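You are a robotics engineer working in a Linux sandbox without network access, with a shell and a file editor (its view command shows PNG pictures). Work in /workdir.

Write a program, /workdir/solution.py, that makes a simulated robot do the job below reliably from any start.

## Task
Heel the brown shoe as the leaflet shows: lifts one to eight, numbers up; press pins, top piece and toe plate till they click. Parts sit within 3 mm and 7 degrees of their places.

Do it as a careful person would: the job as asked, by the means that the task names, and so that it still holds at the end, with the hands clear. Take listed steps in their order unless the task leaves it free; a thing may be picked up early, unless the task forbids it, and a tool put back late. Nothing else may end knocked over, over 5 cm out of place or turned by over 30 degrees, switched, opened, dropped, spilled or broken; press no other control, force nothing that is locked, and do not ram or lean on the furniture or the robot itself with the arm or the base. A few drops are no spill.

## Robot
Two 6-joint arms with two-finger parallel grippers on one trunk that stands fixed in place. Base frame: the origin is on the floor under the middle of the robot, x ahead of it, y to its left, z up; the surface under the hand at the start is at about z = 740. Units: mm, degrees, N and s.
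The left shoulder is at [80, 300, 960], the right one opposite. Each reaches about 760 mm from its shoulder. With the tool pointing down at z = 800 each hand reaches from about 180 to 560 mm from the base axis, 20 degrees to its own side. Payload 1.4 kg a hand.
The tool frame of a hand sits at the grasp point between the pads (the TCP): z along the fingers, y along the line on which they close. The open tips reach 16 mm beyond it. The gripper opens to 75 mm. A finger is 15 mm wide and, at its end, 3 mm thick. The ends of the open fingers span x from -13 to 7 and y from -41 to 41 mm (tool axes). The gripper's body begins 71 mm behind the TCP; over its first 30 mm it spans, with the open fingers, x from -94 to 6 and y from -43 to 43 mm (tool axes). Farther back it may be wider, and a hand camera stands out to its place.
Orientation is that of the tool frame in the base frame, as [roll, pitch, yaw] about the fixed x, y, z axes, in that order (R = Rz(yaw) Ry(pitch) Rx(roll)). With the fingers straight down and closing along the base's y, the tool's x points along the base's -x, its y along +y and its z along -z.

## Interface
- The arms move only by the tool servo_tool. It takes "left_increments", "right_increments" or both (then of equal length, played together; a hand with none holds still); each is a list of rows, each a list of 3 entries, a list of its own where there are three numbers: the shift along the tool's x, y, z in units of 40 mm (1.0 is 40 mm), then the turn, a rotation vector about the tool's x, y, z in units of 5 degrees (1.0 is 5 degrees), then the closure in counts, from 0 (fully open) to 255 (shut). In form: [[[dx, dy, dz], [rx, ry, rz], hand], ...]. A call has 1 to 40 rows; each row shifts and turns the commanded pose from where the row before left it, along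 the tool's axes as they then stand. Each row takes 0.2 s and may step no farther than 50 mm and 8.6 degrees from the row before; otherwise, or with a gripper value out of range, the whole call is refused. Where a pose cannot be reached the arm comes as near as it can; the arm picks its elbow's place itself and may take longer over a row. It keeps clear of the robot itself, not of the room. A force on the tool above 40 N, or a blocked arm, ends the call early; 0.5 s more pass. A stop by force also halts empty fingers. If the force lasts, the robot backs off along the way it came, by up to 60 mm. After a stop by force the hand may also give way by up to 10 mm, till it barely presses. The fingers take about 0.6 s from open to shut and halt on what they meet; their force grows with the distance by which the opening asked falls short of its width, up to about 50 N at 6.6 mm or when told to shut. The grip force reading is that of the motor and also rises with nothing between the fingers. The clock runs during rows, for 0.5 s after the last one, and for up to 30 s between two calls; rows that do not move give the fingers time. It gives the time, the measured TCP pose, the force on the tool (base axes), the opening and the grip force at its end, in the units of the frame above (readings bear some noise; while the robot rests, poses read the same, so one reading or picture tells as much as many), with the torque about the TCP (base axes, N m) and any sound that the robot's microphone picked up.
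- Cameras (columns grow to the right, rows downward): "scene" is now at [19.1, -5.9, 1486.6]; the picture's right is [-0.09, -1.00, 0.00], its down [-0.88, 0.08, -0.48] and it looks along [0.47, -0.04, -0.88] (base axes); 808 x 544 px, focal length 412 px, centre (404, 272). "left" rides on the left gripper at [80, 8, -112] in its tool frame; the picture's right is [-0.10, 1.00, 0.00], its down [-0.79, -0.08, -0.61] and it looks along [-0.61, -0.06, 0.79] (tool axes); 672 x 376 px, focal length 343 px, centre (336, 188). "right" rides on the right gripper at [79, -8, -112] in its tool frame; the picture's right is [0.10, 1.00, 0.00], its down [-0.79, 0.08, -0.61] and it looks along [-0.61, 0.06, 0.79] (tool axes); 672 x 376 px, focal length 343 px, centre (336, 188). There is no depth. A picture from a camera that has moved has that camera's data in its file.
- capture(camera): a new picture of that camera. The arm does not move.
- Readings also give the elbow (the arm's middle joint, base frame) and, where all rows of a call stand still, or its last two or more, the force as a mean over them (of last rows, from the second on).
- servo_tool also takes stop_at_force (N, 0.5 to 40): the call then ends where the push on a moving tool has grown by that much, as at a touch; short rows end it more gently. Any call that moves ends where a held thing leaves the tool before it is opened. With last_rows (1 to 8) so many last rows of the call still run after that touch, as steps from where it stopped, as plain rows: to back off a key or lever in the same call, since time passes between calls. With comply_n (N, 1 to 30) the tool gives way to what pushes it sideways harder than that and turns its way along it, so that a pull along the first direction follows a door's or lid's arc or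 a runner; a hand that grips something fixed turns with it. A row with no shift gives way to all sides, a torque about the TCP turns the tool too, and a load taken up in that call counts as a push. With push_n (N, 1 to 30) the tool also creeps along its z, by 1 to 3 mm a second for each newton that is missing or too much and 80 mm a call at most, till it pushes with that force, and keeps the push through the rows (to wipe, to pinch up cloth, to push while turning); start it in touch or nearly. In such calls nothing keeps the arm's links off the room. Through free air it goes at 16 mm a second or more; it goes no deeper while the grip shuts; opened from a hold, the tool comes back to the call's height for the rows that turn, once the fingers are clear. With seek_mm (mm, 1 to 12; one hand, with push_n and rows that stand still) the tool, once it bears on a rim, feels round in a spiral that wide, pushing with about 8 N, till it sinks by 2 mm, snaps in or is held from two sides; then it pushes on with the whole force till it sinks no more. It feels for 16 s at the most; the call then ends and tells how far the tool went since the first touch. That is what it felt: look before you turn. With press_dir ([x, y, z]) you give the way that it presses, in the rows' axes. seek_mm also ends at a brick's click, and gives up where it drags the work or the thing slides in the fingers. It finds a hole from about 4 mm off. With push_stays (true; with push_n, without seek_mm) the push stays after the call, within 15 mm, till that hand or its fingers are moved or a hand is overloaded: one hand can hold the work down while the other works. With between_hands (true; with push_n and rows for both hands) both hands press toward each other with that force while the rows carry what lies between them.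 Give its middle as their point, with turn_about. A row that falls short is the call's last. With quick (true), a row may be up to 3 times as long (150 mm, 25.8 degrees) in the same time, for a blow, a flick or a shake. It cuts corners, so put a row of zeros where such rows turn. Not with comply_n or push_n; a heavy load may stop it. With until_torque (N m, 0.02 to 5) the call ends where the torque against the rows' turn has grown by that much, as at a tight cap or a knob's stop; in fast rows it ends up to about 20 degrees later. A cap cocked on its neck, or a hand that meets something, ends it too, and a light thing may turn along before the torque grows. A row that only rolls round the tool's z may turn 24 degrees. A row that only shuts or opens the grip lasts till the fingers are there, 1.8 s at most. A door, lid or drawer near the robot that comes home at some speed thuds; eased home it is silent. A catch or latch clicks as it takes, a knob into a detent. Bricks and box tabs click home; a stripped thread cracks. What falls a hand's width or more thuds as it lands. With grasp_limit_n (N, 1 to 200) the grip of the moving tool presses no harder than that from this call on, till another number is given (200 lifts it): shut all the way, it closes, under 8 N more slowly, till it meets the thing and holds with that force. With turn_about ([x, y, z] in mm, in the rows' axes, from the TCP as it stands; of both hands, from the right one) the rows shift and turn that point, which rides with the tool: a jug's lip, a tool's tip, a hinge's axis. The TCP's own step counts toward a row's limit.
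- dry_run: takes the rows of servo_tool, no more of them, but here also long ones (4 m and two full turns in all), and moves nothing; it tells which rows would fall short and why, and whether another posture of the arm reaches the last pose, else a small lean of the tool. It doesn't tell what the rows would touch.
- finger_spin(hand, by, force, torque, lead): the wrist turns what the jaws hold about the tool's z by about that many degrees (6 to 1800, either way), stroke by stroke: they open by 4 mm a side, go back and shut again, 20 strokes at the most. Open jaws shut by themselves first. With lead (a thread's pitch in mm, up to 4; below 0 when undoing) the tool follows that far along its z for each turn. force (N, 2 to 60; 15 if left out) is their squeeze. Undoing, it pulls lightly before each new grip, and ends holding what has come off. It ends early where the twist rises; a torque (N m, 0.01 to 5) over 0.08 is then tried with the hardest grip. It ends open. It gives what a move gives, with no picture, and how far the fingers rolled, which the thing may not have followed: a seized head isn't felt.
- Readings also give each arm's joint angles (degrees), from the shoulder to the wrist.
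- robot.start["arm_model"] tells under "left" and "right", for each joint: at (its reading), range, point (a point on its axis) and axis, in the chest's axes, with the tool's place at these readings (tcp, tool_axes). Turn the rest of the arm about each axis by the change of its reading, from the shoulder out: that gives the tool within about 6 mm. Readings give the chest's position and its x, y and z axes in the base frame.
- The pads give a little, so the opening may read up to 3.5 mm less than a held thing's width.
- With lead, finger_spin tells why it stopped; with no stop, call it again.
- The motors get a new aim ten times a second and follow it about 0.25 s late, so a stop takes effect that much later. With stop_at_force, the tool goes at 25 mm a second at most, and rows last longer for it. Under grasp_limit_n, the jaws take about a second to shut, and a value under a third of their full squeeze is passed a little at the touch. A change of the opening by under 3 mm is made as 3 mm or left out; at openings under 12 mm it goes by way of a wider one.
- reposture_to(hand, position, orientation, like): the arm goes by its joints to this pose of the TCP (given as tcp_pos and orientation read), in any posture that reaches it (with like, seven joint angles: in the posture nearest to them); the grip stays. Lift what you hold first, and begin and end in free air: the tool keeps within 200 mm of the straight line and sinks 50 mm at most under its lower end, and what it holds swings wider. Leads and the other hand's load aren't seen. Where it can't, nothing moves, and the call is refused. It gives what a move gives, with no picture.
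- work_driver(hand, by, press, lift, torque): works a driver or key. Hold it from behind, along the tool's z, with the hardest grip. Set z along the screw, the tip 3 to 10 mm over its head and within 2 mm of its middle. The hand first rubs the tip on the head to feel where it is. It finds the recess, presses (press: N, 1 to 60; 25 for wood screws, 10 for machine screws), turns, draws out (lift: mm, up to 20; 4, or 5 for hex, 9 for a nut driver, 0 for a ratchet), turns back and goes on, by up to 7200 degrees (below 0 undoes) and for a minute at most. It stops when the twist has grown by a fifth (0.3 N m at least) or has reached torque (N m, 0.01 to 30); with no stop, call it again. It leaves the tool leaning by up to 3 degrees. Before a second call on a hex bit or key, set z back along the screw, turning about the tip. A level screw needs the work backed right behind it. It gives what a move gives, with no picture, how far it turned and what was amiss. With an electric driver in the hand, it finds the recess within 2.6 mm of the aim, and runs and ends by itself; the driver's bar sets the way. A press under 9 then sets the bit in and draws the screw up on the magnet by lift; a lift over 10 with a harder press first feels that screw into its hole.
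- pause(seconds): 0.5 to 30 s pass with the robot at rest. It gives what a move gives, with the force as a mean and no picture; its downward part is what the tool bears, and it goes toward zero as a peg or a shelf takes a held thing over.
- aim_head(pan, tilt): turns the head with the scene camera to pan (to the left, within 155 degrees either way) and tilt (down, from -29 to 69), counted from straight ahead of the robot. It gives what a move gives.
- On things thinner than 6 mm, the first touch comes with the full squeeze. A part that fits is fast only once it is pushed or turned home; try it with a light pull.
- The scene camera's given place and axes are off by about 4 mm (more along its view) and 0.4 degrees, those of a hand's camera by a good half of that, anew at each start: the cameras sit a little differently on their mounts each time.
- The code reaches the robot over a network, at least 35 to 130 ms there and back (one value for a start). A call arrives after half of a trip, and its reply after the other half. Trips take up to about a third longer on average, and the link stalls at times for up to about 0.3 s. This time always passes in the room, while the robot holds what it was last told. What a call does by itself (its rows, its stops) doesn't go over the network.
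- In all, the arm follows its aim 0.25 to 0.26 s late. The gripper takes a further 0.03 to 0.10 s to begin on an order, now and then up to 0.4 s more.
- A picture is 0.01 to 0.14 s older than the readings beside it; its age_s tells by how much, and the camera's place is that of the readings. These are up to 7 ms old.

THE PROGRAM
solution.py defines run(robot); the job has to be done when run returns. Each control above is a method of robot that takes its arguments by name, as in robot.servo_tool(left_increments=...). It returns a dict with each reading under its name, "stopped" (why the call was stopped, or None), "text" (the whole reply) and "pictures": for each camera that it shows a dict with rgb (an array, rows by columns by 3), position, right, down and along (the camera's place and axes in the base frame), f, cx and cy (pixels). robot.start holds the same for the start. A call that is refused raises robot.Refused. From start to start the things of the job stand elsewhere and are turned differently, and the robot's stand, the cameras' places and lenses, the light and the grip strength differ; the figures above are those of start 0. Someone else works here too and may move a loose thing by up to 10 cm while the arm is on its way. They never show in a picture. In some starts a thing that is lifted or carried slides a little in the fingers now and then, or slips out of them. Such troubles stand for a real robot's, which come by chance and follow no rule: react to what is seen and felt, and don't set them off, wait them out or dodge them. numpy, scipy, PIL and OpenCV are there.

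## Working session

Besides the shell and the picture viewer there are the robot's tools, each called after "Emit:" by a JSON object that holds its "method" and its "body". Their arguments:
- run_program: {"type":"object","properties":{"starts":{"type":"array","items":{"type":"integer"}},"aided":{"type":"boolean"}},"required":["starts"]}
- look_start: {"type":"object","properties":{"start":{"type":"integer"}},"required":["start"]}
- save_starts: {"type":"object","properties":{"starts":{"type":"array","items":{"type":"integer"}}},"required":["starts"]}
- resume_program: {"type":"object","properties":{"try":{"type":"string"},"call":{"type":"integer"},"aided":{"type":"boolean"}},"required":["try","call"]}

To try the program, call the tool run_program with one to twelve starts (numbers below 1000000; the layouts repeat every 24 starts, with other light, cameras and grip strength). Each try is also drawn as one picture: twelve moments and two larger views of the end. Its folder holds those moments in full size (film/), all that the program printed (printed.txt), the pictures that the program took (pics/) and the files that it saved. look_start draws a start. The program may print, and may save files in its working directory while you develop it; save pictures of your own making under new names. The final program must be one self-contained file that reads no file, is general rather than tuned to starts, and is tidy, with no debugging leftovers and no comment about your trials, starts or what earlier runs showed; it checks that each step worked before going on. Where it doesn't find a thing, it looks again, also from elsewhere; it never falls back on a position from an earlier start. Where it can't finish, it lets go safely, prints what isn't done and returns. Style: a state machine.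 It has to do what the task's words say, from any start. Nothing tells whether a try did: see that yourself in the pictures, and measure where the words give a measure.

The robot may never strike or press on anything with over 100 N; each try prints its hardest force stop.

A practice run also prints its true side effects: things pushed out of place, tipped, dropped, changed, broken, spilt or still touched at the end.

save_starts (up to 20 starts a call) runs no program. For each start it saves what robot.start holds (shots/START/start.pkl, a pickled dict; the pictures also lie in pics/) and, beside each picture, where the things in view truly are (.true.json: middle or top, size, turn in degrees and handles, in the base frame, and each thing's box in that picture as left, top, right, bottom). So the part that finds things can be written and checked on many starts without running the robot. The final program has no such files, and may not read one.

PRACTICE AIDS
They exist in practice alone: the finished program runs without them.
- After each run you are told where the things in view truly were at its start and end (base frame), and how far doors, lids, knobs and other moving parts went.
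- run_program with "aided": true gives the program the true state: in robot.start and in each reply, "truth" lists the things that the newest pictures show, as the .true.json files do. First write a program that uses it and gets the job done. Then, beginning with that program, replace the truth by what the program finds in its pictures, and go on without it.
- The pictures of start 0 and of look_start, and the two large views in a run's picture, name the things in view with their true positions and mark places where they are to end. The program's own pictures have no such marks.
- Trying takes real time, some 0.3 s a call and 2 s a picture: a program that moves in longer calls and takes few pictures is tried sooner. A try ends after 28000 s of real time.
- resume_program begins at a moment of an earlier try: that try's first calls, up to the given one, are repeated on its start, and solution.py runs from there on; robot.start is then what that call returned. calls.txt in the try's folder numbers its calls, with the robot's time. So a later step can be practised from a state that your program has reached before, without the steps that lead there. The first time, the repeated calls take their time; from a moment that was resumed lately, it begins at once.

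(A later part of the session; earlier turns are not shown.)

View /workdir/v/s.png

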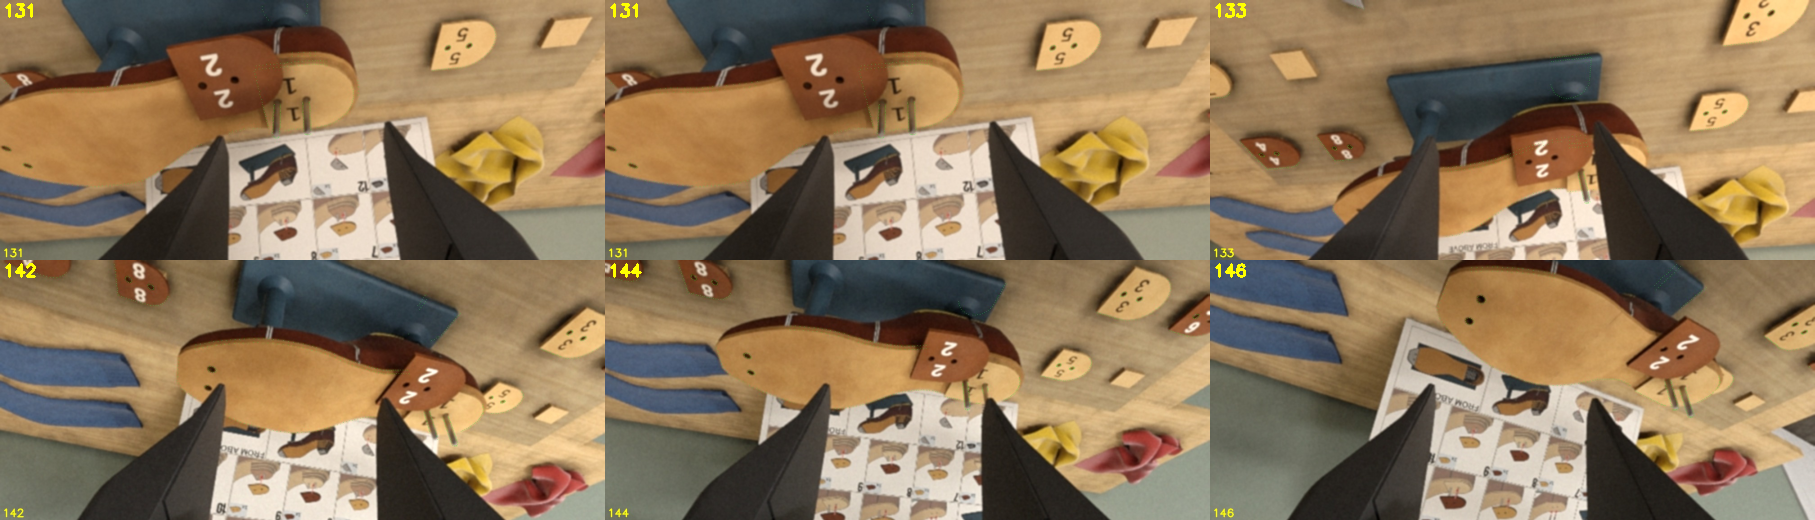

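```bash
cd /workdir; wc -l src/*.py; cat src/1_*.py src/2_*.py
```

```text
   91 src/1_geometry.py
  169 src/2_shapes.py
  224 src/3_vision.py
  338 src/4_world.py
  162 src/5_arm.py
  175 src/6_bench.py
  379 src/7_job.py
 1538 total
"""Heels the brown shoe: two pins, lifts one to eight, the top piece and the toe plate.

The hand cameras find each thing by its outline. One Kalman filter holds the places of the
things together with the errors of the arms, and every picture refines both. A state machine
(class Job) takes the parts in the leaflet's order and checks each step before the next.
Units: mm, degrees, N. Poses are 4 x 4 matrices; a step is a small shift and turn (6 numbers).
"""
import contextlib
import enum
import functools
import itertools
from typing import NamedTuple

import cv2
import numpy as np

RAD = np.pi / 180
UP = np.array([0.0, 0.0, 1.0])


# ---------------------------------------------------------------- rigid motions

def unit(vectors):
    return vectors / (np.linalg.norm(vectors, axis=-1, keepdims=True) + 1e-12)


def turn(vector):
    return cv2.Rodrigues(np.asarray(vector, float) * RAD)[0]


def turn_of(rotation):
    return cv2.Rodrigues(np.ascontiguousarray(rotation))[0].ravel() / RAD


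def squared_up(axes):
    """The rotation whose columns are nearest to the three given axes."""
    u, _, v = np.linalg.svd(np.array(axes, float).T)
    return u @ v


def pose(rotation, position=(0, 0, 0)):
    result = np.eye(4)
    result[:3, :3], result[:3, 3] = rotation, position
    return result


def shift(x=0.0, y=0.0, z=0.0):
    return pose(np.eye(3), (x, y, z))


def spin(x=0.0, y=0.0, z=0.0):
    return pose(turn((x, y, z)))


def inverse(frame):
    return pose(frame[:3, :3].T, -frame[:3, :3].T @ frame[:3, 3])


def carry(frame, points):
    return np.asarray(points, float) @ frame[:3, :3].T + frame[:3, 3]


def step(values):
    return pose(turn(values[3:]), values[:3])


def step_between(first, second):
    change = inverse(first) @ second
    return np.r_[change[:3, 3], turn_of(change[:3, :3])]


def adjoint(frame):
    """Takes a step in the frame's own axes to the same motion about the outer origin."""
    result = np.zeros((6, 6))
    result[:3, :3] = result[3:, 3:] = frame[:3, :3]
    result[:3, 3:] = np.cross(frame[:3, 3], frame[:3, :3].T).T * RAD
    return result


def heading(vector):
    return np.arctan2(vector[1], vector[0]) / RAD


def lean_of(frame):
    return np.arccos(np.clip(frame[2, 2], -1, 1)) / RAD


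def levelled(frame):
    return pose(turn(UP * heading(frame[:3, 0])), frame[:3, 3])


# ---------------------------------------------------------------- shapes of the things
# Flat things and the shoe: origin on the top face between the two holes, x toward the back of
# the heel. Pins: origin at the lower end, z along the pin.

BOARD_Z = 749.0
REST_HEIGHT = 9.0
BLOCK_HEIGHT = 15.8
SEAT_HEIGHT = 122.8
LIFT_THICKNESS, TOP_THICKNESS, PLATE_THICKNESS, PEG_LENGTH = 4.5, 8.0, 3.5, 5.5
PIN_LENGTH, PIN_RADIUS, PIN_DEPTH = 51.0, 2.5, 10.5
HOLE_X, BREAST_X, BLOCK_HOLE_X = 11.0, -23.0, 22.5
TOE = np.array([-210.1, -4.0, 36.1])
STAND = np.array([(-91, 0, -117), (125, 60, 6)])  # middle and half size of the shoe's foot plate

SOLE = [
    (-124.7, 46.4, 36.1), (-133.2, 47.5, 36.1), (-143.4, 48.0, 36.1), (-156.1, 47.1, 36.1),
    (-166.4, 45.5, 36.1), (-176.4, 43.3, 36.1), (-188.7, 38.8, 36.1), (-203.5, 32.1, 36.1),
    (-211.2, 27.9, 36.1), (-225.0, 19.3, 36.1), (-229.5, 15.4, 36.1), (-233.6, 9.7, 36.1),
    (-233.6, -15.7, 36.1), (-228.4, -23.4, 36.1), (-221.1, -28.5, 36.1), (-213.1, -33.1, 36.1),
    (-198.8, -39.8, 36.1), (-190.6, -42.6, 36.1), (-177.1, -46.2, 36.1), (-167.5, -46.8, 36.1),
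    (-144.1, -46.3, 36.1), (-133.3, -44.1, 36.1), (-122.5, -39.2, 36.1), (-112.9, -34.8, 34.6),
    (-98.0, -29.2, 29.3), (-84.2, -24.8, 22.3), (-75.8, -24.0, 17.6), (-65.9, -24.4, 12.2),
    (-56.9, -25.2, 7.7), (-48.7, -26.1, 4.3), (-41.7, -26.9, 2.0), (-34.5, -28.0, 0.7),
    (-25.8, -29.8, 0), (-17.3, -31.5, 0), (-9.6, -32.7, 0), (23.2, -32.6, 0), (31.4, -30.3, 0),
    (39.6, -25.8, 0), (44.4, -21.6, 0), (48.3, -15.5, 0), (51.4, -5.9, 0), (51.5, 5.4, 0),
    (50.2, 10.5, 0), (47.4, 17.7, 0), (41.8, 24.7, 0), (32.2, 30.3, 0), (22.9, 32.9, 0),
    (11.2, 34.0, 0), (2.8, 34.5, 0), (-12.9, 34.5, 0), (-29.2, 34.0, 0.1), (-37.4, 33.7, 1.0),
    (-45.7, 33.8, 3.4), (-54.1, 34.1, 6.5), (-62.4, 34.5, 10.2), (-70.5, 35.2, 14.6),
    (-78.3, 36.1, 19.1), (-85.6, 37.6, 23.1), (-101.3, 42.0, 30.7), (-109.2, 43.8, 33.4),
    (-117.8, 45.4, 35.6)]
PLATE_HALF = [(7.2, 33.0), (-8.0, 24.7), (-17.1, 18.3), (-21.4, 11.9)]

# The numerals 1 to 8 as 12 x 16 bitmaps of 1 mm dots; each lift bears its numeral twice.
NUMERALS = [np.unpackbits(np.frombuffer(bytes.fromhex(bits), np.uint8)).reshape(16, 12) for bits in (
    "0000701f03702700700700700700700700700703fe3fe000",
    "0001f83fc79e70e00e01e03c0780f01e03c07807fe7fe7fe",
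    "0001f83fc71c70e00c01c0780f801c00e20e70e3fc3fc000",
    "00003c07c07c0fc0dc19c39c31c61cffffff01c01c01c000",
    "0003fc3fc3003003003783fc30e00e00600e70e3fc1f8000",
    "0001f83fc79c7007007f8ffc79c70e70e70e71e3fc3f80e0",
    "0007fe7fe00e00c01c0180380700700e00e00e00c00c0000",
    "0003fc7fc71e70e70e39c1f83fc70e70e70e70e7fe3fc0f0")]
NUMERAL_Y = (13.1, -13.9)

# The hand, in its tool frame; a finger's y counts from its inner face.
FINGERTIP = np.array([2.0, 0.0, 12.3])  # the middle of a finger's rounded end
FINGERTIP_RADIUS = 4.0
FINGER_LINES = [((6.15, 2.31, 15.14), (6.31, 7.22, -12.88), 12),
                ((6.31, 7.22, -12.88), (6.70, 20.09, -44.59), 16),
                ((-2.37, -0.04, 16.80), (-16.80, -0.09, 1.31), 10),
                ((-16.80, -0.09, 1.31), (-48.40, 1.85, -35.20), 12)]
FINGER_HULL = [(6, 0, 16), (6, 2.5, 15), (-2, 0, 16), (-17, 0, 1), (-78, 2, -70), (6.5, 7.2, -13),
               (7, 0, -70), (7, 20, -45), (7, 24, -56), (7, 24, -70)]


def both_fingers(points, opening):
    points = np.asarray(points, float) + (0, opening / 2, 0)
    return [points, points * (1, -1, 1)]


def along_line(start, end, count):
    start, end = np.array(start, float), np.array(end, float)
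    shares = (np.arange(count)[:, None] + 0.5) / count
    return start + shares * (end - start), np.tile(unit(end - start), (count, 1))


def joined(pieces):
    return tuple(np.concatenate(column) for column in zip(*pieces))


class Slab:
    """A plate with a counterclockwise outline, round holes or rivets, and a colour or number."""
    size_doubt = 0.003

    def __init__(self, outline, thickness, marks, radius, face, spacing=2.5, depth=None, plain=False):
        self.outline = np.array([(*corner, 0)[:3] for corner in outline], float)
        self.thickness, self.face = thickness, face
        self.rim, self.rim_way = joined(
            along_line(a, b, max(1, round(np.linalg.norm(b - a) / spacing)))
            for a, b in zip(self.outline, np.roll(self.outline, -1, 0)))
        ring = np.array([turn(UP * angle)[:, 0] for angle in range(0, 360, 30)])
        self.marks = [(mark + radius * ring, np.cross(UP, ring)) for mark in np.array(marks, float)]
        self.corners = np.vstack([self.outline, self.outline - UP * (depth or thickness)])
        self.middle = (self.outline.min(0) + self.outline.max(0)) / 2
        self.size = np.ptp(self.outline, axis=0)
        self.plain = ((self.rim - self.middle) * (0.75, 0.35, 1) + self.middle)[:None if plain else 0:7]
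        self.doubt = np.r_[0.1, 0.1, 0.1, 25 / self.size[1], 25 / self.size[0], 8 / self.size.max()]

    def edges(self, eye, focal):
        """Points and directions of the edges that stand apart when seen from the eye."""
        sight = eye - self.rim
        wall = unit(np.cross(sight, self.rim_way))[:, 2] * self.thickness
        wall *= focal / np.linalg.norm(sight, axis=1)
        lower = wall > 3.5
        upper = (lower | (wall < 0.6)) & (unit(sight)[:, 2] > 0.15)
        return joined([(self.rim[upper], self.rim_way[upper]), *self.marks,
                       (self.rim[lower] - UP * self.thickness, self.rim_way[lower])])

    def hulls(self):
        return [self.corners]


class Rod:
    """A pin with chamfered ends, whose lower part may be sunk in a hole."""
    middle = UP * PIN_LENGTH / 2
    size = np.full(2, 2 * PIN_RADIUS)
    doubt = np.array([0.15, 0.15, 0.4, 0.5, 0.5, 1000])
    size_doubt = 0.05
    sunk = 0.0

    @property
    def corners(self):
        return np.array(list(itertools.product((-2, 2), (-2, 2), (self.sunk, PIN_LENGTH))), float)

    def edges(self, eye, focal):
        side = unit(np.cross(UP, eye))
        pieces = [along_line(way * PIN_RADIUS + (self.sunk + 2) * UP, way * PIN_RADIUS + (PIN_LENGTH - 2) * UP,
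                             int(0.6 * (PIN_LENGTH - self.sunk))) for way in (side, -side)]
        for end, outward in ((PIN_LENGTH, UP), (0, -UP))[:1 if self.sunk else 2]:
            sight = unit(eye - end * UP)
            ahead = unit(outward - sight * (outward @ sight))
            ways = np.array([turn(sight * angle) @ ahead for angle in range(-45, 46, 15)])
            radial = unit(ways * (1, 1, 0))
            face, shoulder = radial * (PIN_RADIUS - 1), radial * PIN_RADIUS - outward
            points = np.where(((face - shoulder) * ways).sum(1, keepdims=True) > 0, face, shoulder)
            pieces.append((points + end * UP, np.cross(sight, ways)))
        return joined(pieces)

    def hulls(self):
        return [self.corners]


class Fingers:
    """The two fingers of a hand at its present opening."""
    middle = np.zeros(3)
    doubt = np.array([0.2, 0.2, 0.2, 0.2, 0.2, 0.2])
    size_doubt = 0.002
    opening = 0.0

    def edges(self, eye, focal):
        return joined(along_line(*line, count) for *ends, count in FINGER_LINES
                      for line in both_fingers(ends, self.opening))

    def hulls(self):
        return both_fingers(FINGER_HULL, self.opening)


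def heel_outline(layer):
    radius = 31.0 - layer
    centre = BREAST_X + 72.55 - 2.6 * layer - radius
    back = [(centre + radius * np.cos(a), radius * np.sin(a)) for a in np.linspace(-90, 90, 25) * RAD]
    return [(BREAST_X, radius), (BREAST_X, -radius), *back]


HEEL_HOLES = [(-HOLE_X, 0, 0), (HOLE_X, 0, 0)]
RIVETS = [(0, -10, 0), (0, 10, 0)]
PINS = ["pin 1", "pin 2"]
LIFTS = [f"lift {number}" for number in range(1, 9)]
SHAPES = {
    "shoe": Slab(SOLE, 4.5, [*HEEL_HOLES, *(TOE + RIVETS)], 2.9, "tan, drilled", spacing=3.5, depth=50, plain=True),
    "block": Slab([(42.5, 15), (-42.5, 15), (-42.5, -15), (42.5, -15)], BLOCK_HEIGHT,
                  [(-BLOCK_HOLE_X, 0, 0), (BLOCK_HOLE_X, 0, 0)], 3.2, "tan, drilled"),
    **{name: Slab(heel_outline(layer), LIFT_THICKNESS, HEEL_HOLES, 2.95, layer)
       for layer, name in enumerate(LIFTS, 1)},
    "top piece": Slab(heel_outline(9), TOP_THICKNESS, [], 0, "black"),
    "toe plate": Slab(PLATE_HALF + [(x, -y) for x, y in PLATE_HALF[::-1]], PLATE_THICKNESS, RIVETS, 2.7, "grey"),
    **{name: Rod() for name in PINS}}
```

```bash
cd /workdir; cat src/3_*.py src/4_*.py
```

```text
# ---------------------------------------------------------------- pictures

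class Match(NamedTuple):
    """A shape fitted to a picture: its pose in the camera's frame, and how sure that is."""
    frame: np.ndarray
    spread: np.ndarray
    pull: np.ndarray = np.zeros(6)  # how much farther the picture alone would take it
    share: float = 1.0  # of the edges in view, those that were found
    seen: float = 1.0  # of all edges, those in view

    def better_than(self, share, seen):
        return self.share > share and self.seen > seen


class Picture:
    """A picture of a hand camera, in which shapes are searched for and fitted."""
    DIRECTIONS = 12
    FEWEST_POINTS = 16
    HAND_ROW = 0.77  # below this share of the rows a picture shows only the hand

    def __init__(self, shot):
        self.focal = shot["f"]
        self.centre = np.array([shot["cx"], shot["cy"]]) - 0.5
        colours = cv2.GaussianBlur(np.asarray(shot["rgb"], np.float32), (0, 0), 0.7)
        colours = colours[:int(len(colours) * self.HAND_ROW)]
        self.colours = colours * np.float32(150 / max(np.percentile(colours.mean(2), 75), 40))
        self.size = np.array(colours.shape[1::-1])
        slopes = np.stack([cv2.Sobel(self.colours, -1, *order) for order in ((1, 0), (0, 1))], -1)
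        strongest = (slopes ** 2).sum(-1).argmax(-1)
        slopes = np.take_along_axis(slopes, strongest[..., None, None], 2)[:, :, 0]
        whole = slopes.astype(np.int16)
        rows, columns = np.nonzero(cv2.Canny(whole[..., 0].copy(), whole[..., 1].copy(), 24, 44, L2gradient=True))
        self.edge_pixels = np.c_[columns, rows]
        self.edge_ways = unit(slopes[rows, columns][:, ::-1] * (-1, 1))
        self.edge_maps = self.direction_maps(self.edge_pixels, self.edge_ways, self.size, 2.0)

    def project(self, points):
        return points[..., :2] / np.maximum(points[..., 2:], 5) * self.focal + self.centre

    def on_level(self, camera, pixels, height):
        rays = np.c_[(pixels - self.centre) / self.focal, np.ones(len(pixels))] @ camera[:3, :3].T
        return camera[:2, 3] + rays[:, :2] * (height - camera[2, 3]) / np.minimum(rays[:, 2:], -0.05)

    def sample(self, pixels):
        pixels = pixels.astype(np.float32)
        return cv2.remap(self.colours, pixels[..., 0], pixels[..., 1], cv2.INTER_CUBIC,
                         borderMode=cv2.BORDER_REPLICATE)

    def cover(self, hulls):
        """A mask of what the given convex bodies (in the camera's frame) hide."""
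        mask = np.zeros(self.size[::-1], np.uint8)
        for hull in hulls:
            hull = hull[hull[:, 2] > 15]
            if len(hull) > 2:
                cv2.fillConvexPoly(mask, cv2.convexHull(self.project(hull).round().astype(np.int32)), 1)
        return cv2.dilate(mask, np.ones((9, 9), np.uint8))

    def shows(self, points, hidden):
        pixels = self.project(points)
        inside = (points[:, 2] > 40) & (pixels > 4).all(1) & (pixels < self.size - 5).all(1)
        columns, rows = np.clip(pixels, 0, self.size - 1).astype(int).T
        return inside & (hidden[rows, columns] == 0)

    def bins(self, ways):
        return np.round(heading(ways.T) / 180 * self.DIRECTIONS).astype(int) % self.DIRECTIONS

    def direction_maps(self, cells, ways, size, slack):
        """For each direction, a map of how near an edge of about that direction is."""
        inside = (cells >= 0).all(1) & (cells < size).all(1)
        maps = []
        for angle in np.arange(self.DIRECTIONS) * np.pi / self.DIRECTIONS:
            chosen = cells[inside & (np.abs(ways @ (np.cos(angle), np.sin(angle))) > 0.95)]
            free = np.ones(size[::-1], np.uint8)
            free[chosen[:, 1], chosen[:, 0]] = 0
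            distance = np.minimum(cv2.distanceTransform(free, cv2.DIST_L2, 3), 5 * slack)
            maps.append(np.exp(-0.5 * (distance / slack) ** 2))
        return np.array(maps, np.float32)

    def outline(self, shape, frame, hidden):
        """Visible edge points: pixels, directions, pixel change per step, and the share in view."""
        points, ways = shape.edges(inverse(frame)[:3, 3], self.focal)
        shown = self.shows(carry(frame, points), hidden)
        points, ways = points[shown], ways[shown]
        pixels = self.project(carry(frame, points))
        moves = [*np.eye(3), *(np.cross(axis, points) * RAD for axis in np.eye(3)), ways]
        change = np.stack([self.project(carry(frame, points + 0.01 * move)) - pixels for move in moves], -1)
        return pixels, unit(change[..., 6]), change[..., :6] * 100, shown.mean()

    def edge_offsets(self, pixels, ways, reach):
        """How far across each model edge the picture's edge lies, and whether there is one."""
        offsets = np.arange(-reach - 1, reach + 1.01, 0.5)
        across = pixels[:, None] + offsets[:, None] * (ways[:, None, ::-1] * (-1, 1))
        profile = sum(self.sample(across + along * ways[:, None]) for along in (-1, 0, 1)) / 3
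        slope = np.linalg.norm(profile[:, 2:] - profile[:, :-2], axis=2) / np.sqrt(3)
        before, here, after, offsets = slope[:, :-2], slope[:, 1:-1], slope[:, 2:], offsets[2:-2]
        worth = np.minimum(here, 10) * np.exp(-0.5 * (offsets / (0.6 * reach)) ** 2)
        worth *= (here >= before) & (here > after) & (here > 2.5)
        best = np.arange(len(pixels)), worth.argmax(1)
        bend = np.minimum(before[best] - 2 * here[best] + after[best], -1e-6)
        fine = np.clip(0.25 * (before[best] - after[best]) / bend, -0.25, 0.25)
        return offsets[best[1]] + fine, worth[best] > 0

    def best_shift(self, pixels, ways, spread):
        reach = int(min(3.5 * np.sqrt(spread.diagonal().max()) + 2, 45))
        maps = np.pad(self.edge_maps, ((0, 0), (reach, reach), (reach, reach)))
        span = 2 * reach + 1
        votes = sum(maps[way, row:row + span, column:column + span]
                    for (column, row), way in zip(pixels.round().astype(int), self.bins(ways)))
        shifts = np.mgrid[:span, :span][::-1].reshape(2, -1).T - reach
        oddness = (shifts @ np.linalg.inv(spread) * shifts).sum(1)
        return shifts[(votes.ravel() / len(pixels) - 0.01 * oddness).argmax()]

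    def fit(self, shape, expected, spread, hidden):
        """Fits the shape near the expected pose, whose covariance is spread."""
        pixels, _, change, _ = self.outline(shape, expected, hidden)
        if len(pixels) < self.FEWEST_POINTS:
            return None
        common = change.mean(0)
        wander = common @ spread @ common.T + 0.1 * np.eye(2)
        gain = spread @ common.T @ np.linalg.inv(wander)
        root = np.linalg.cholesky(spread - gain @ common @ spread + 1e-6 * np.eye(6))
        _, sizes, modes = np.linalg.svd(change.reshape(-1, 6) @ root / np.sqrt(len(pixels)), full_matrices=False)
        starts = itertools.product(*[(0, 1, -1, 2, -2)[:1 + 2 * int(size / 2.5)] for size in sizes[:2]])
        reaches = (7, 5, 4, 3, 2, 2) if sizes[0] > 4 else (5, 3, 2, 2) if sizes[0] > 1 else (3, 2, 2)
        best = None
        for start in sorted(starts, key=np.linalg.norm):
            moved = root @ (start @ modes[:2])
            pixels, ways, _, _ = self.outline(shape, expected @ step(moved), hidden)
            if len(pixels) >= self.FEWEST_POINTS:
                moved += gain @ self.best_shift(pixels, ways, wander)
                match = self.refine(shape, expected, spread, hidden, moved, reaches)
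                if match and not (best and best.share >= match.share):
                    best = match
                if best and best.share > 0.93:
                    break
        return best

    def refine(self, shape, expected, spread, hidden, moved, reaches):
        stiffness = np.linalg.inv(spread + 1e-6 * np.eye(6))
        for reach in reaches:
            pixels, ways, change, seen = self.outline(shape, expected @ step(moved), hidden)
            if len(pixels) < self.FEWEST_POINTS:
                return None
            misses, found = self.edge_offsets(pixels, ways, reach)
            slopes = np.einsum("ni,nij->nj", ways[:, ::-1] * (-1, 1), change)
            for scale in (reach / 2, reach / 4, reach / 5):
                weighted = slopes.T * found / (1 + (misses / scale) ** 2) / (reach / 4) ** 2
                better = np.linalg.solve(weighted @ slopes + stiffness, weighted @ misses - stiffness @ moved)
                moved, misses = moved + better, misses - slopes @ better
        frame = expected @ step(moved)
        noise = np.linalg.inv(weighted @ slopes + 1e-3 * np.eye(6))
        depth = np.r_[inverse(frame)[:3, 3] * shape.size_doubt, 0, 0, 0]
        return Match(frame, noise + np.diag(shape.doubt ** 2) + np.outer(depth, depth), noise @ weighted @ misses,
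                     (found & (np.abs(misses) < 0.9)).mean(), seen)

    def candidates(self, camera, hidden, shapes, height, cell, count=4):
        """For each shape, the likeliest poses in which it lies flat with its origin at that height."""
        free = hidden[self.edge_pixels[:, 1], self.edge_pixels[:, 0]] == 0
        pixels, onward = self.edge_pixels[free], (self.edge_pixels + self.edge_ways)[free]
        spots = self.on_level(camera, pixels, height)
        spots = spots[np.linalg.norm(spots - camera[:2, 3], axis=1) < 1.7 * (camera[2, 3] - height)]
        if len(spots) < 20:
            return [[] for _ in shapes]
        low, size = spots.min(0), (np.ptp(spots, axis=0) / cell).astype(int) + 1
        margin = int(max(np.linalg.norm(shape.size) for shape in shapes) / 2 / cell) + 2

        @functools.cache
        def maps_at(rise):
            spots = self.on_level(camera, pixels, height + rise)
            ways = unit(self.on_level(camera, onward, height + rise) - spots)
            maps = self.direction_maps(((spots - low) / cell).round().astype(int) + margin, ways, size + 2 * margin, 1)
            return [*(maps - 0.7 * maps.mean(0)), -maps.max(0)]

        def votes(shape, rotation):
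            chosen = np.linspace(0, len(shape.rim) - 1, 44).astype(int)
            points = np.vstack([shape.rim[chosen], shape.plain])
            kinds = [*self.bins(shape.rim_way[chosen] @ rotation.T)] + [-1] * len(shape.plain)
            cells = ((points - shape.middle) @ rotation[:2].T / cell).round().astype(int) + margin
            return sum(maps_at(12 * round(z / 12))[kind][y:y + size[1], x:x + size[0]]
                       for (x, y), kind, z in zip(cells, kinds, points[:, 2])) / len(chosen)

        turns = [turn(UP * angle) for angle in range(0, 360, 6)]
        results = []
        for shape in shapes:
            scores = np.array([votes(shape, rotation) for rotation in turns])
            best, found = scores.max(0), []
            while len(found) < count and best.max() > 0.15:
                y, x = np.unravel_index(best.argmax(), best.shape)
                middle = pose(turns[scores[:, y, x].argmax()], (*(low + np.array([x, y]) * cell), height))
                found.append(middle @ shift(*-shape.middle[:2]))
                cv2.circle(best, (int(x), int(y)), 6, 0, -1)
            results.append(found)
        return results

    def number(self, frame):
        """The number on the lift at that pose, or None. Odd numbers are dark, even ones light."""
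        y, x = np.mgrid[-8.5:9, 6.5:-7:-1]
        patches = [self.sample(self.project(carry(frame, np.dstack([x, y + middle, 0 * x])))).mean(2)
                   for middle in NUMERAL_Y]
        likeness = [max(((-1) ** number * cv2.matchTemplate(
            patch, cv2.GaussianBlur(numeral.astype(np.float32), (0, 0), 0.8), cv2.TM_CCOEFF_NORMED)).max()
            for patch in patches) for number, numeral in enumerate(NUMERALS, 1)]
        return int(np.argmax(likeness)) + 1 if max(likeness) > 0.7 else None

    def face(self, shape, frame, hidden):
        """What the top face of the shape shows: a lift's number, else its colour."""
        if isinstance(shape.face, int):
            return self.number(frame)
        points = carry(frame, np.vstack([shape.middle + share * (shape.rim - shape.middle) for share in (0.5, 0.8)]))
        points = points[self.shows(points, hidden)]
        if not len(points):
            return None
        red, green, blue = np.median(self.sample(self.project(points)[None])[0], axis=0)
        if blue > 1.45 * red + 5:
            return "blue"
        if blue > 0.8 * red - 3:
            return "black" if green < 70 else "grey"
        if green < 0.66 * red:
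            return "red"
        holes = carry(frame, np.reshape([ring.mean(0) for ring, _ in shape.marks], (-1, 3)))
        holes = self.project(holes[self.shows(holes, hidden)])
        return "tan, drilled" if len(holes) > 1 and self.sample(holes[None])[..., 0].max() < 0.85 * red else "tan"


# ---------------------------------------------------------------- arms and things, as estimated

class Chain:
    """The kinematics of one arm, as its readings give them."""

    def __init__(self, start, side):
        model = start["arm_model"][side]
        self.joints = [index for index, (low, high) in enumerate(model["range"]) if high > low]
        chest = pose(squared_up(start["chest axes"]), start["chest position"])
        self.zero, self.limits, points, axes = (
            np.array(model[key], float)[self.joints] for key in ("at", "range", "point", "axis"))
        self.points, self.axes = carry(chest, points), unit(axes @ chest[:3, :3].T)
        self.tool = chest @ pose(squared_up(model["tool_axes"]), model["tcp"])

    def forward(self, angles):
        """The tool's pose, and its motion about the origin for one degree of each joint."""
        rotation, position, axes, points = np.eye(3), np.zeros(3), [], []
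        for axis, point, angle in zip(self.axes, self.points, angles - self.zero):
            axes.append(rotation @ axis)
            points.append(rotation @ point + position)
            rotation = rotation @ turn(axis * angle)
            position = points[-1] - rotation @ point
        return pose(rotation, position) @ self.tool, np.c_[np.cross(points, axes) * RAD, axes].T

    def solve(self, goal, angles=None):
        """Joint angles for a pose of the tool, near the given ones, or None."""
        if angles is None:
            angles = np.r_[heading(goal[:3, 3] - 150 * goal[:3, 2] - self.points[0]) * self.axes[0, 2], self.zero[1:]]
        for _ in range(25):
            tool, motion = self.forward(angles)
            miss = step_between(tool, goal)
            if np.abs(miss).max() < 0.005:
                return angles
            weights = np.array([1, 1, 1, 4, 4, 4])
            slopes = adjoint(inverse(tool)) @ motion * weights[:, None]
            change = np.linalg.solve(slopes.T @ slopes + 0.01 * np.eye(6), slopes.T @ (miss * weights))
            angles = angles + change * min(1, 25 / np.abs(change).max())
        return None


class Filter:
    """A Kalman filter over all unknown errors."""

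    def __init__(self):
        self.values, self.spread = np.zeros(0), np.zeros((0, 0))

    def add(self, doubts):
        slots = slice(len(self.values), len(self.values) + len(doubts))
        self.values, self.spread = np.pad(self.values, (0, len(doubts))), np.pad(self.spread, (0, len(doubts)))
        self.fade(slots, 0, doubts)
        return slots

    def fade(self, slots, kept, doubts):
        """Keeps that share of what is known about the slots and adds new doubt."""
        kept = np.broadcast_to(kept, len(doubts))
        self.values[slots] *= kept
        self.spread[slots] *= kept[:, None]
        self.spread[:, slots] *= kept
        self.spread[slots, slots] += np.diag(np.square(doubts))

    def relation(self, viewer, body):
        """The body's pose in the viewer's frame, and how it steps with each unknown."""
        (origin, origin_slopes), (frame, slopes) = viewer.estimate(), body.estimate()
        return inverse(origin) @ frame, adjoint(inverse(frame)) @ (slopes - origin_slopes)

    def learn(self, camera, body, match, most_oddness=40):
        """Takes in a match unless it is at odds with what is known."""
        before = self.values.copy()
        for _ in range(3):
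            frame, slopes = self.relation(camera, body)
            news = step_between(frame, match.frame) + match.pull + slopes @ (self.values - before)
            weight = np.linalg.inv(slopes @ self.spread @ slopes.T + match.spread)
            gain = self.spread @ slopes.T @ weight
            self.values = before + gain @ news
        if news @ weight @ news > most_oddness:
            self.values = before
            return False
        self.spread -= gain @ slopes @ self.spread
        self.spread = (self.spread + self.spread.T) / 2
        return True

    def estimate(self):
        """The room itself, as the parent of all that lies free."""
        return np.eye(4), np.zeros((6, len(self.values)))


class Body:
    """Something with an uncertain pose on a parent: the room, a hand or another body."""

    def __init__(self, knowledge, name, shape):
        self.knowledge, self.name, self.shape = knowledge, name, shape
        self.slots = knowledge.add(np.zeros(6))
        self.parent = self.local = self.last_seen = None

    def put(self, parent, local, doubts):
        self.parent, self.local = parent, local
        self.knowledge.fade(self.slots, 0, doubts)

    def loosen(self, doubts):
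        self.knowledge.fade(self.slots, 1, doubts)

    def forget(self):
        """Gives up its place, and only remembers where to begin a search."""
        self.parent, self.last_seen = None, self.frame

    def hand_to(self, parent, doubts):
        """Leaves the body where it is, but lets it ride with another parent from now on."""
        knowledge = self.knowledge
        mapping = np.eye(len(knowledge.values))
        self.local, mapping[self.slots] = knowledge.relation(parent, self)
        self.parent = parent
        knowledge.values[self.slots] = 0
        knowledge.spread = mapping @ knowledge.spread @ mapping.T
        self.loosen(doubts)

    def estimate(self):
        if not self.parent:
            return self.last_seen, self.knowledge.estimate()[1]
        origin, slopes = self.parent.estimate()
        frame = origin @ self.local @ step(self.knowledge.values[self.slots])
        slopes[:, self.slots] += adjoint(frame)
        return frame, slopes

    @property
    def frame(self):
        return self.estimate()[0]

    @property
    def located(self):
        return self.parent.located if isinstance(self.parent, Body) else self.parent is not None


class Hand:
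    """Where a hand truly is: its readings, with joint offsets, sag, slack and a shifted base."""
    SLACK = np.array([0.15, 0.1, 0.1, 0.15, 0.15, 0.15])

    def __init__(self, knowledge, start, side):
        self.knowledge, self.name, self.shape = knowledge, side, Fingers()
        self.chain = Chain(start, side)
        self.offsets = knowledge.add([0.6, 1.5, 1.5, 3.5, 1.5, 2.0])
        self.sag = knowledge.add([0, 0.8, 1.2, 1.5, 1.0, 1.5])
        self.slack = knowledge.add(self.SLACK)
        self.base = knowledge.add([12, 8, 10])
        self.read(start)
        self.last_angles = self.angles
        shot = start["pictures"][side]
        lens = pose(squared_up([shot["right"], shot["down"], shot["along"]]), shot["position"])
        self.camera = Body(knowledge, "camera", None)
        self.camera.put(self, inverse(self.reading) @ lens, [1.4, 1.4, 2.7, 0.25, 0.25, 0.25])

    def read(self, reply):
        roll, pitch, yaw = reply[self.name + "_orientation"]
        self.reading = shift(*reply[self.name + "_tcp_pos"]) @ spin(z=yaw) @ spin(y=pitch) @ spin(x=roll)
        angles = np.array(reply[self.name + "_joint angles"], float)[self.chain.joints]
        solved = self.chain.solve(self.reading, angles)
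        self.angles = angles if solved is None else solved
        self.opening = self.shape.opening = reply[self.name + "_opening"]
        self.force = np.array(reply.get(self.name + "_mean force", reply[self.name + "_force"]), float)

    def drift(self):
        """The slack in the joints changes as they move."""
        moved = np.abs(self.angles - self.last_angles)
        lost = np.full(6, 0.01 + (np.linalg.norm(moved) / 25) ** 2)
        lost[0] += 0.03 + 2 * moved[0]
        kept = np.exp(-lost)
        self.knowledge.fade(self.slack, kept, self.SLACK * np.sqrt(1 - kept ** 2))
        self.last_angles = self.angles

    def loosen(self):
        """Lets the next pictures correct what has been learned about the arm."""
        self.knowledge.fade(self.offsets, 1, [0.2, 0.4, 0.4, 0.8, 0.4, 0.5])
        self.knowledge.fade(self.base, 1, [3, 3, 3])

    def levers(self, angles):
        tool, motion = self.chain.forward(angles)
        return (adjoint(shift(*-tool[:3, 3])) @ motion)[2] / 7

    def joint_errors(self, levers):
        values = self.knowledge.values
        return values[self.offsets] + values[self.slack] + values[self.sag] * levers

    def estimate(self, angles=None):
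        angles = self.angles if angles is None else angles
        levers = self.levers(angles)
        tool, motion = self.chain.forward(angles + self.joint_errors(levers))
        base = shift(*self.knowledge.values[self.base])
        slopes = np.zeros((6, len(self.knowledge.values)))
        slopes[:, self.offsets] = slopes[:, self.slack] = adjoint(base) @ motion
        slopes[:, self.sag] = slopes[:, self.offsets] * levers
        slopes[:3, self.base] = np.eye(3)
        return base @ tool, slopes

    @property
    def frame(self):
        return self.estimate()[0]

    def angles_for(self, goal):
        """The readings at which the tool truly has that pose, or None."""
        angles = self.chain.solve(shift(*-self.knowledge.values[self.base]) @ goal)
        if angles is None:
            return None
        rough = angles - self.joint_errors(self.levers(angles))
        return angles - self.joint_errors(self.levers(rough))


class World:
    """All the things of the job, and how pictures tell where they are."""

    def __init__(self):
        self.room = Filter()
        self.things = {name: Body(self.room, name, shape) for name, shape in SHAPES.items()}
        self.shoe, self.block = self.things["shoe"], self.things["block"]
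        self.buried = set()

    def known(self):
        return [thing for thing in self.things.values() if thing.located and thing not in self.buried]

    def hidden(self, hand, picture, body):
        """A mask of what hides the body: the fingers and all things that reach higher."""
        def top(thing):
            return thing.frame[2, 3] if thing is self.shoe else carry(thing.frame, thing.shape.corners)[:, 2].max()

        front = []
        if body is not hand:
            level = top(body) + 2
            front = [thing for thing in self.things.values() if thing.located and top(thing) > level]
            if body.parent is not hand or body.name in PINS:
                front.append(hand)
        view = inverse(hand.camera.frame)
        return picture.cover([carry(view @ other.frame, hull) for other in front for hull in other.shape.hulls()])

    def expected(self, hand, body):
        """The body's pose in the camera's frame, and its covariance."""
        frame, slopes = self.room.relation(hand.camera, body)
        return frame, slopes @ self.room.spread @ slopes.T

    def match(self, hand, picture, body):
        return picture.fit(body.shape, *self.expected(hand, body), self.hidden(hand, picture, body))

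    def track(self, hand, picture, body, least=None):
        """Looks for the body where it is expected; tells whether it is there.
        The less its place is known, the more of it has to be seen."""
        if not least:
            vague = np.trace(self.expected(hand, body)[1][:3, :3]) > 6 ** 2
            least = (0.78, 0.3) if vague else (0.6, 0.1 if body is self.shoe else 0.2)
        match = self.match(hand, picture, body)
        return bool(match and match.better_than(*least) and self.room.learn(hand.camera, body, match))

    def follow(self, hand, picture, body):
        """Looks for a body that may have slid or tipped a little; tells whether it is found."""
        before = self.room.spread.copy()
        for share in (0.3, 1):
            body.loosen(share * self.play_of(body))
            if self.track(hand, picture, body, (0.73, 0.25)):
                return True
        self.room.spread = before
        return False

    def play_of(self, body):
        """How far a body may slide and turn unnoticed, by what holds it."""
        if body.parent is self.room:
            return np.array([6, 6, 0.2 if body is self.shoe else 4, 0.3, 0.3, 5])
        if isinstance(body.parent, Hand):
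            return np.array([5, 5, 4, 10, 10, 0] if body.name in PINS else [1, 5, 3, 12, 4, 5])
        return np.array([0.5, 0.5, 4, 3, 3, 0] if body.name in PINS else [1, 1, 10, 5, 5, 3])

    def track_all(self, hand, picture):
        """Tracks the things in view, first those that are most in view. Gives those that were found."""
        view, nothing = inverse(hand.camera.frame), picture.cover([])
        shown = {thing: picture.shows(carry(view @ thing.frame, thing.shape.corners), nothing).mean()
                 for thing in self.known()
                 if np.linalg.norm((view @ thing.frame)[:3, 3]) < (260 if thing.name in PINS else 450)}
        order = sorted(shown, key=lambda thing: (thing.parent is not self.room, -shown[thing]))
        return [thing for thing in order if shown[thing] and self.track(hand, picture, thing)]

    def stack(self):
        return [self.things[name] for name in LIFTS if self.things[name].parent is self.shoe]

    def jostle(self):
        """After a touch the shoe may have shifted, and its pins may lean with the lifts on them."""
        self.shoe.loosen([1, 1, 0, 0, 0, 0.5])
        stack = self.stack()
        height = len(stack) * LIFT_THICKNESS
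        self.buried = set(stack[:-1])
        if stack:
            stack[-1].put(self.shoe, shift(z=height), [1.5, 1.5, 0.3, 0.4, 0.4, 5])
        for name, x in zip(PINS, (-HOLE_X, HOLE_X)):
            pin = self.things[name]
            if pin.parent is self.shoe:
                pin.put(self.shoe, shift(x, 0, -PIN_DEPTH), [0.1, 0.1, 0.3, 1.1, 1.1, 0])
                pin.shape.sunk = PIN_DEPTH + height
                if stack:
                    play = adjoint(shift(z=pin.shape.sunk)) * [0.25, 0.25, 50, 50, 50, 1000]
                    self.room.learn(stack[-1], pin, Match(shift(x, 0, -pin.shape.sunk), play @ play.T))

    def pin_tops(self):
        """How the tops of the two pins are shifted and turned on the shoe."""
        first, second = (carry(inverse(self.shoe.frame) @ self.things[name].frame, PIN_LENGTH * UP) for name in PINS)
        return shift(*(first + second)[:2] / 2) @ spin(z=heading(second - first))

    def vacant(self, frame):
        """Whether no known thing is in that place."""
        if self.shoe.parent and (np.abs(carry(inverse(self.shoe.frame), frame[:3, 3]) - STAND[0]) < STAND[1])[:2].all():
            return False
        return all(np.linalg.norm((thing.frame - frame)[:3, 3]) > 20
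                   for thing in self.known() if thing is not self.block and thing.name not in PINS)

    def verify(self, hand, picture, thing, guess, doubts):
        """Takes the guessed place of a flat thing if its outline and face are seen there."""
        thing.put(self.room, guess, doubts)
        match, hidden = self.match(hand, picture, thing), self.hidden(hand, picture, thing)
        thing.parent = None
        least = {self.shoe: 0.87, self.block: 0.8}.get(thing, 0.72)
        if not (match and match.better_than(least, 0.65) and self.vacant(guess)
                and picture.face(thing.shape, match.frame, hidden) == thing.shape.face):
            return False
        thing.put(self.room, guess, [40, 40, *doubts[2:5], 15])
        if not self.room.learn(hand.camera, thing, match, 20):
            thing.parent = None
        return thing.parent is not None

    def discover(self, hand, picture, things):
        """Searches the whole picture for those of the flat things whose places are not known."""
        parts = [thing for thing in things if thing not in (self.shoe, self.block) and thing.name not in PINS]
        searches = [(parts, 11.0, 6.0, 2.0, 0), ([self.block], BLOCK_HEIGHT, 0.5, 2.0, 0)]
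        searches += [([self.shoe], SEAT_HEIGHT, 0.5, 5.0, tip) for tip in (0, 2, -2, 4, -4)]
        hidden = picture.cover([carry(inverse(hand.camera.frame) @ hand.frame, hull) for hull in hand.shape.hulls()])
        for group, height, height_doubt, cell, tip in searches:
            group = [thing for thing in group if thing in things and not thing.parent]
            if group:
                guesses = picture.candidates(hand.camera.frame @ spin(x=tip), hidden,
                                             [thing.shape for thing in group], BOARD_Z + height, cell)
                for thing, frames in zip(group, guesses):
                    leans = (0.2, 8) if thing in parts and thing.last_seen is not None else (0.2,)
                    any(self.verify(hand, picture, thing, frame, [cell, cell, height_doubt, lean, lean, 5])
                        for lean in leans for frame in frames)
```

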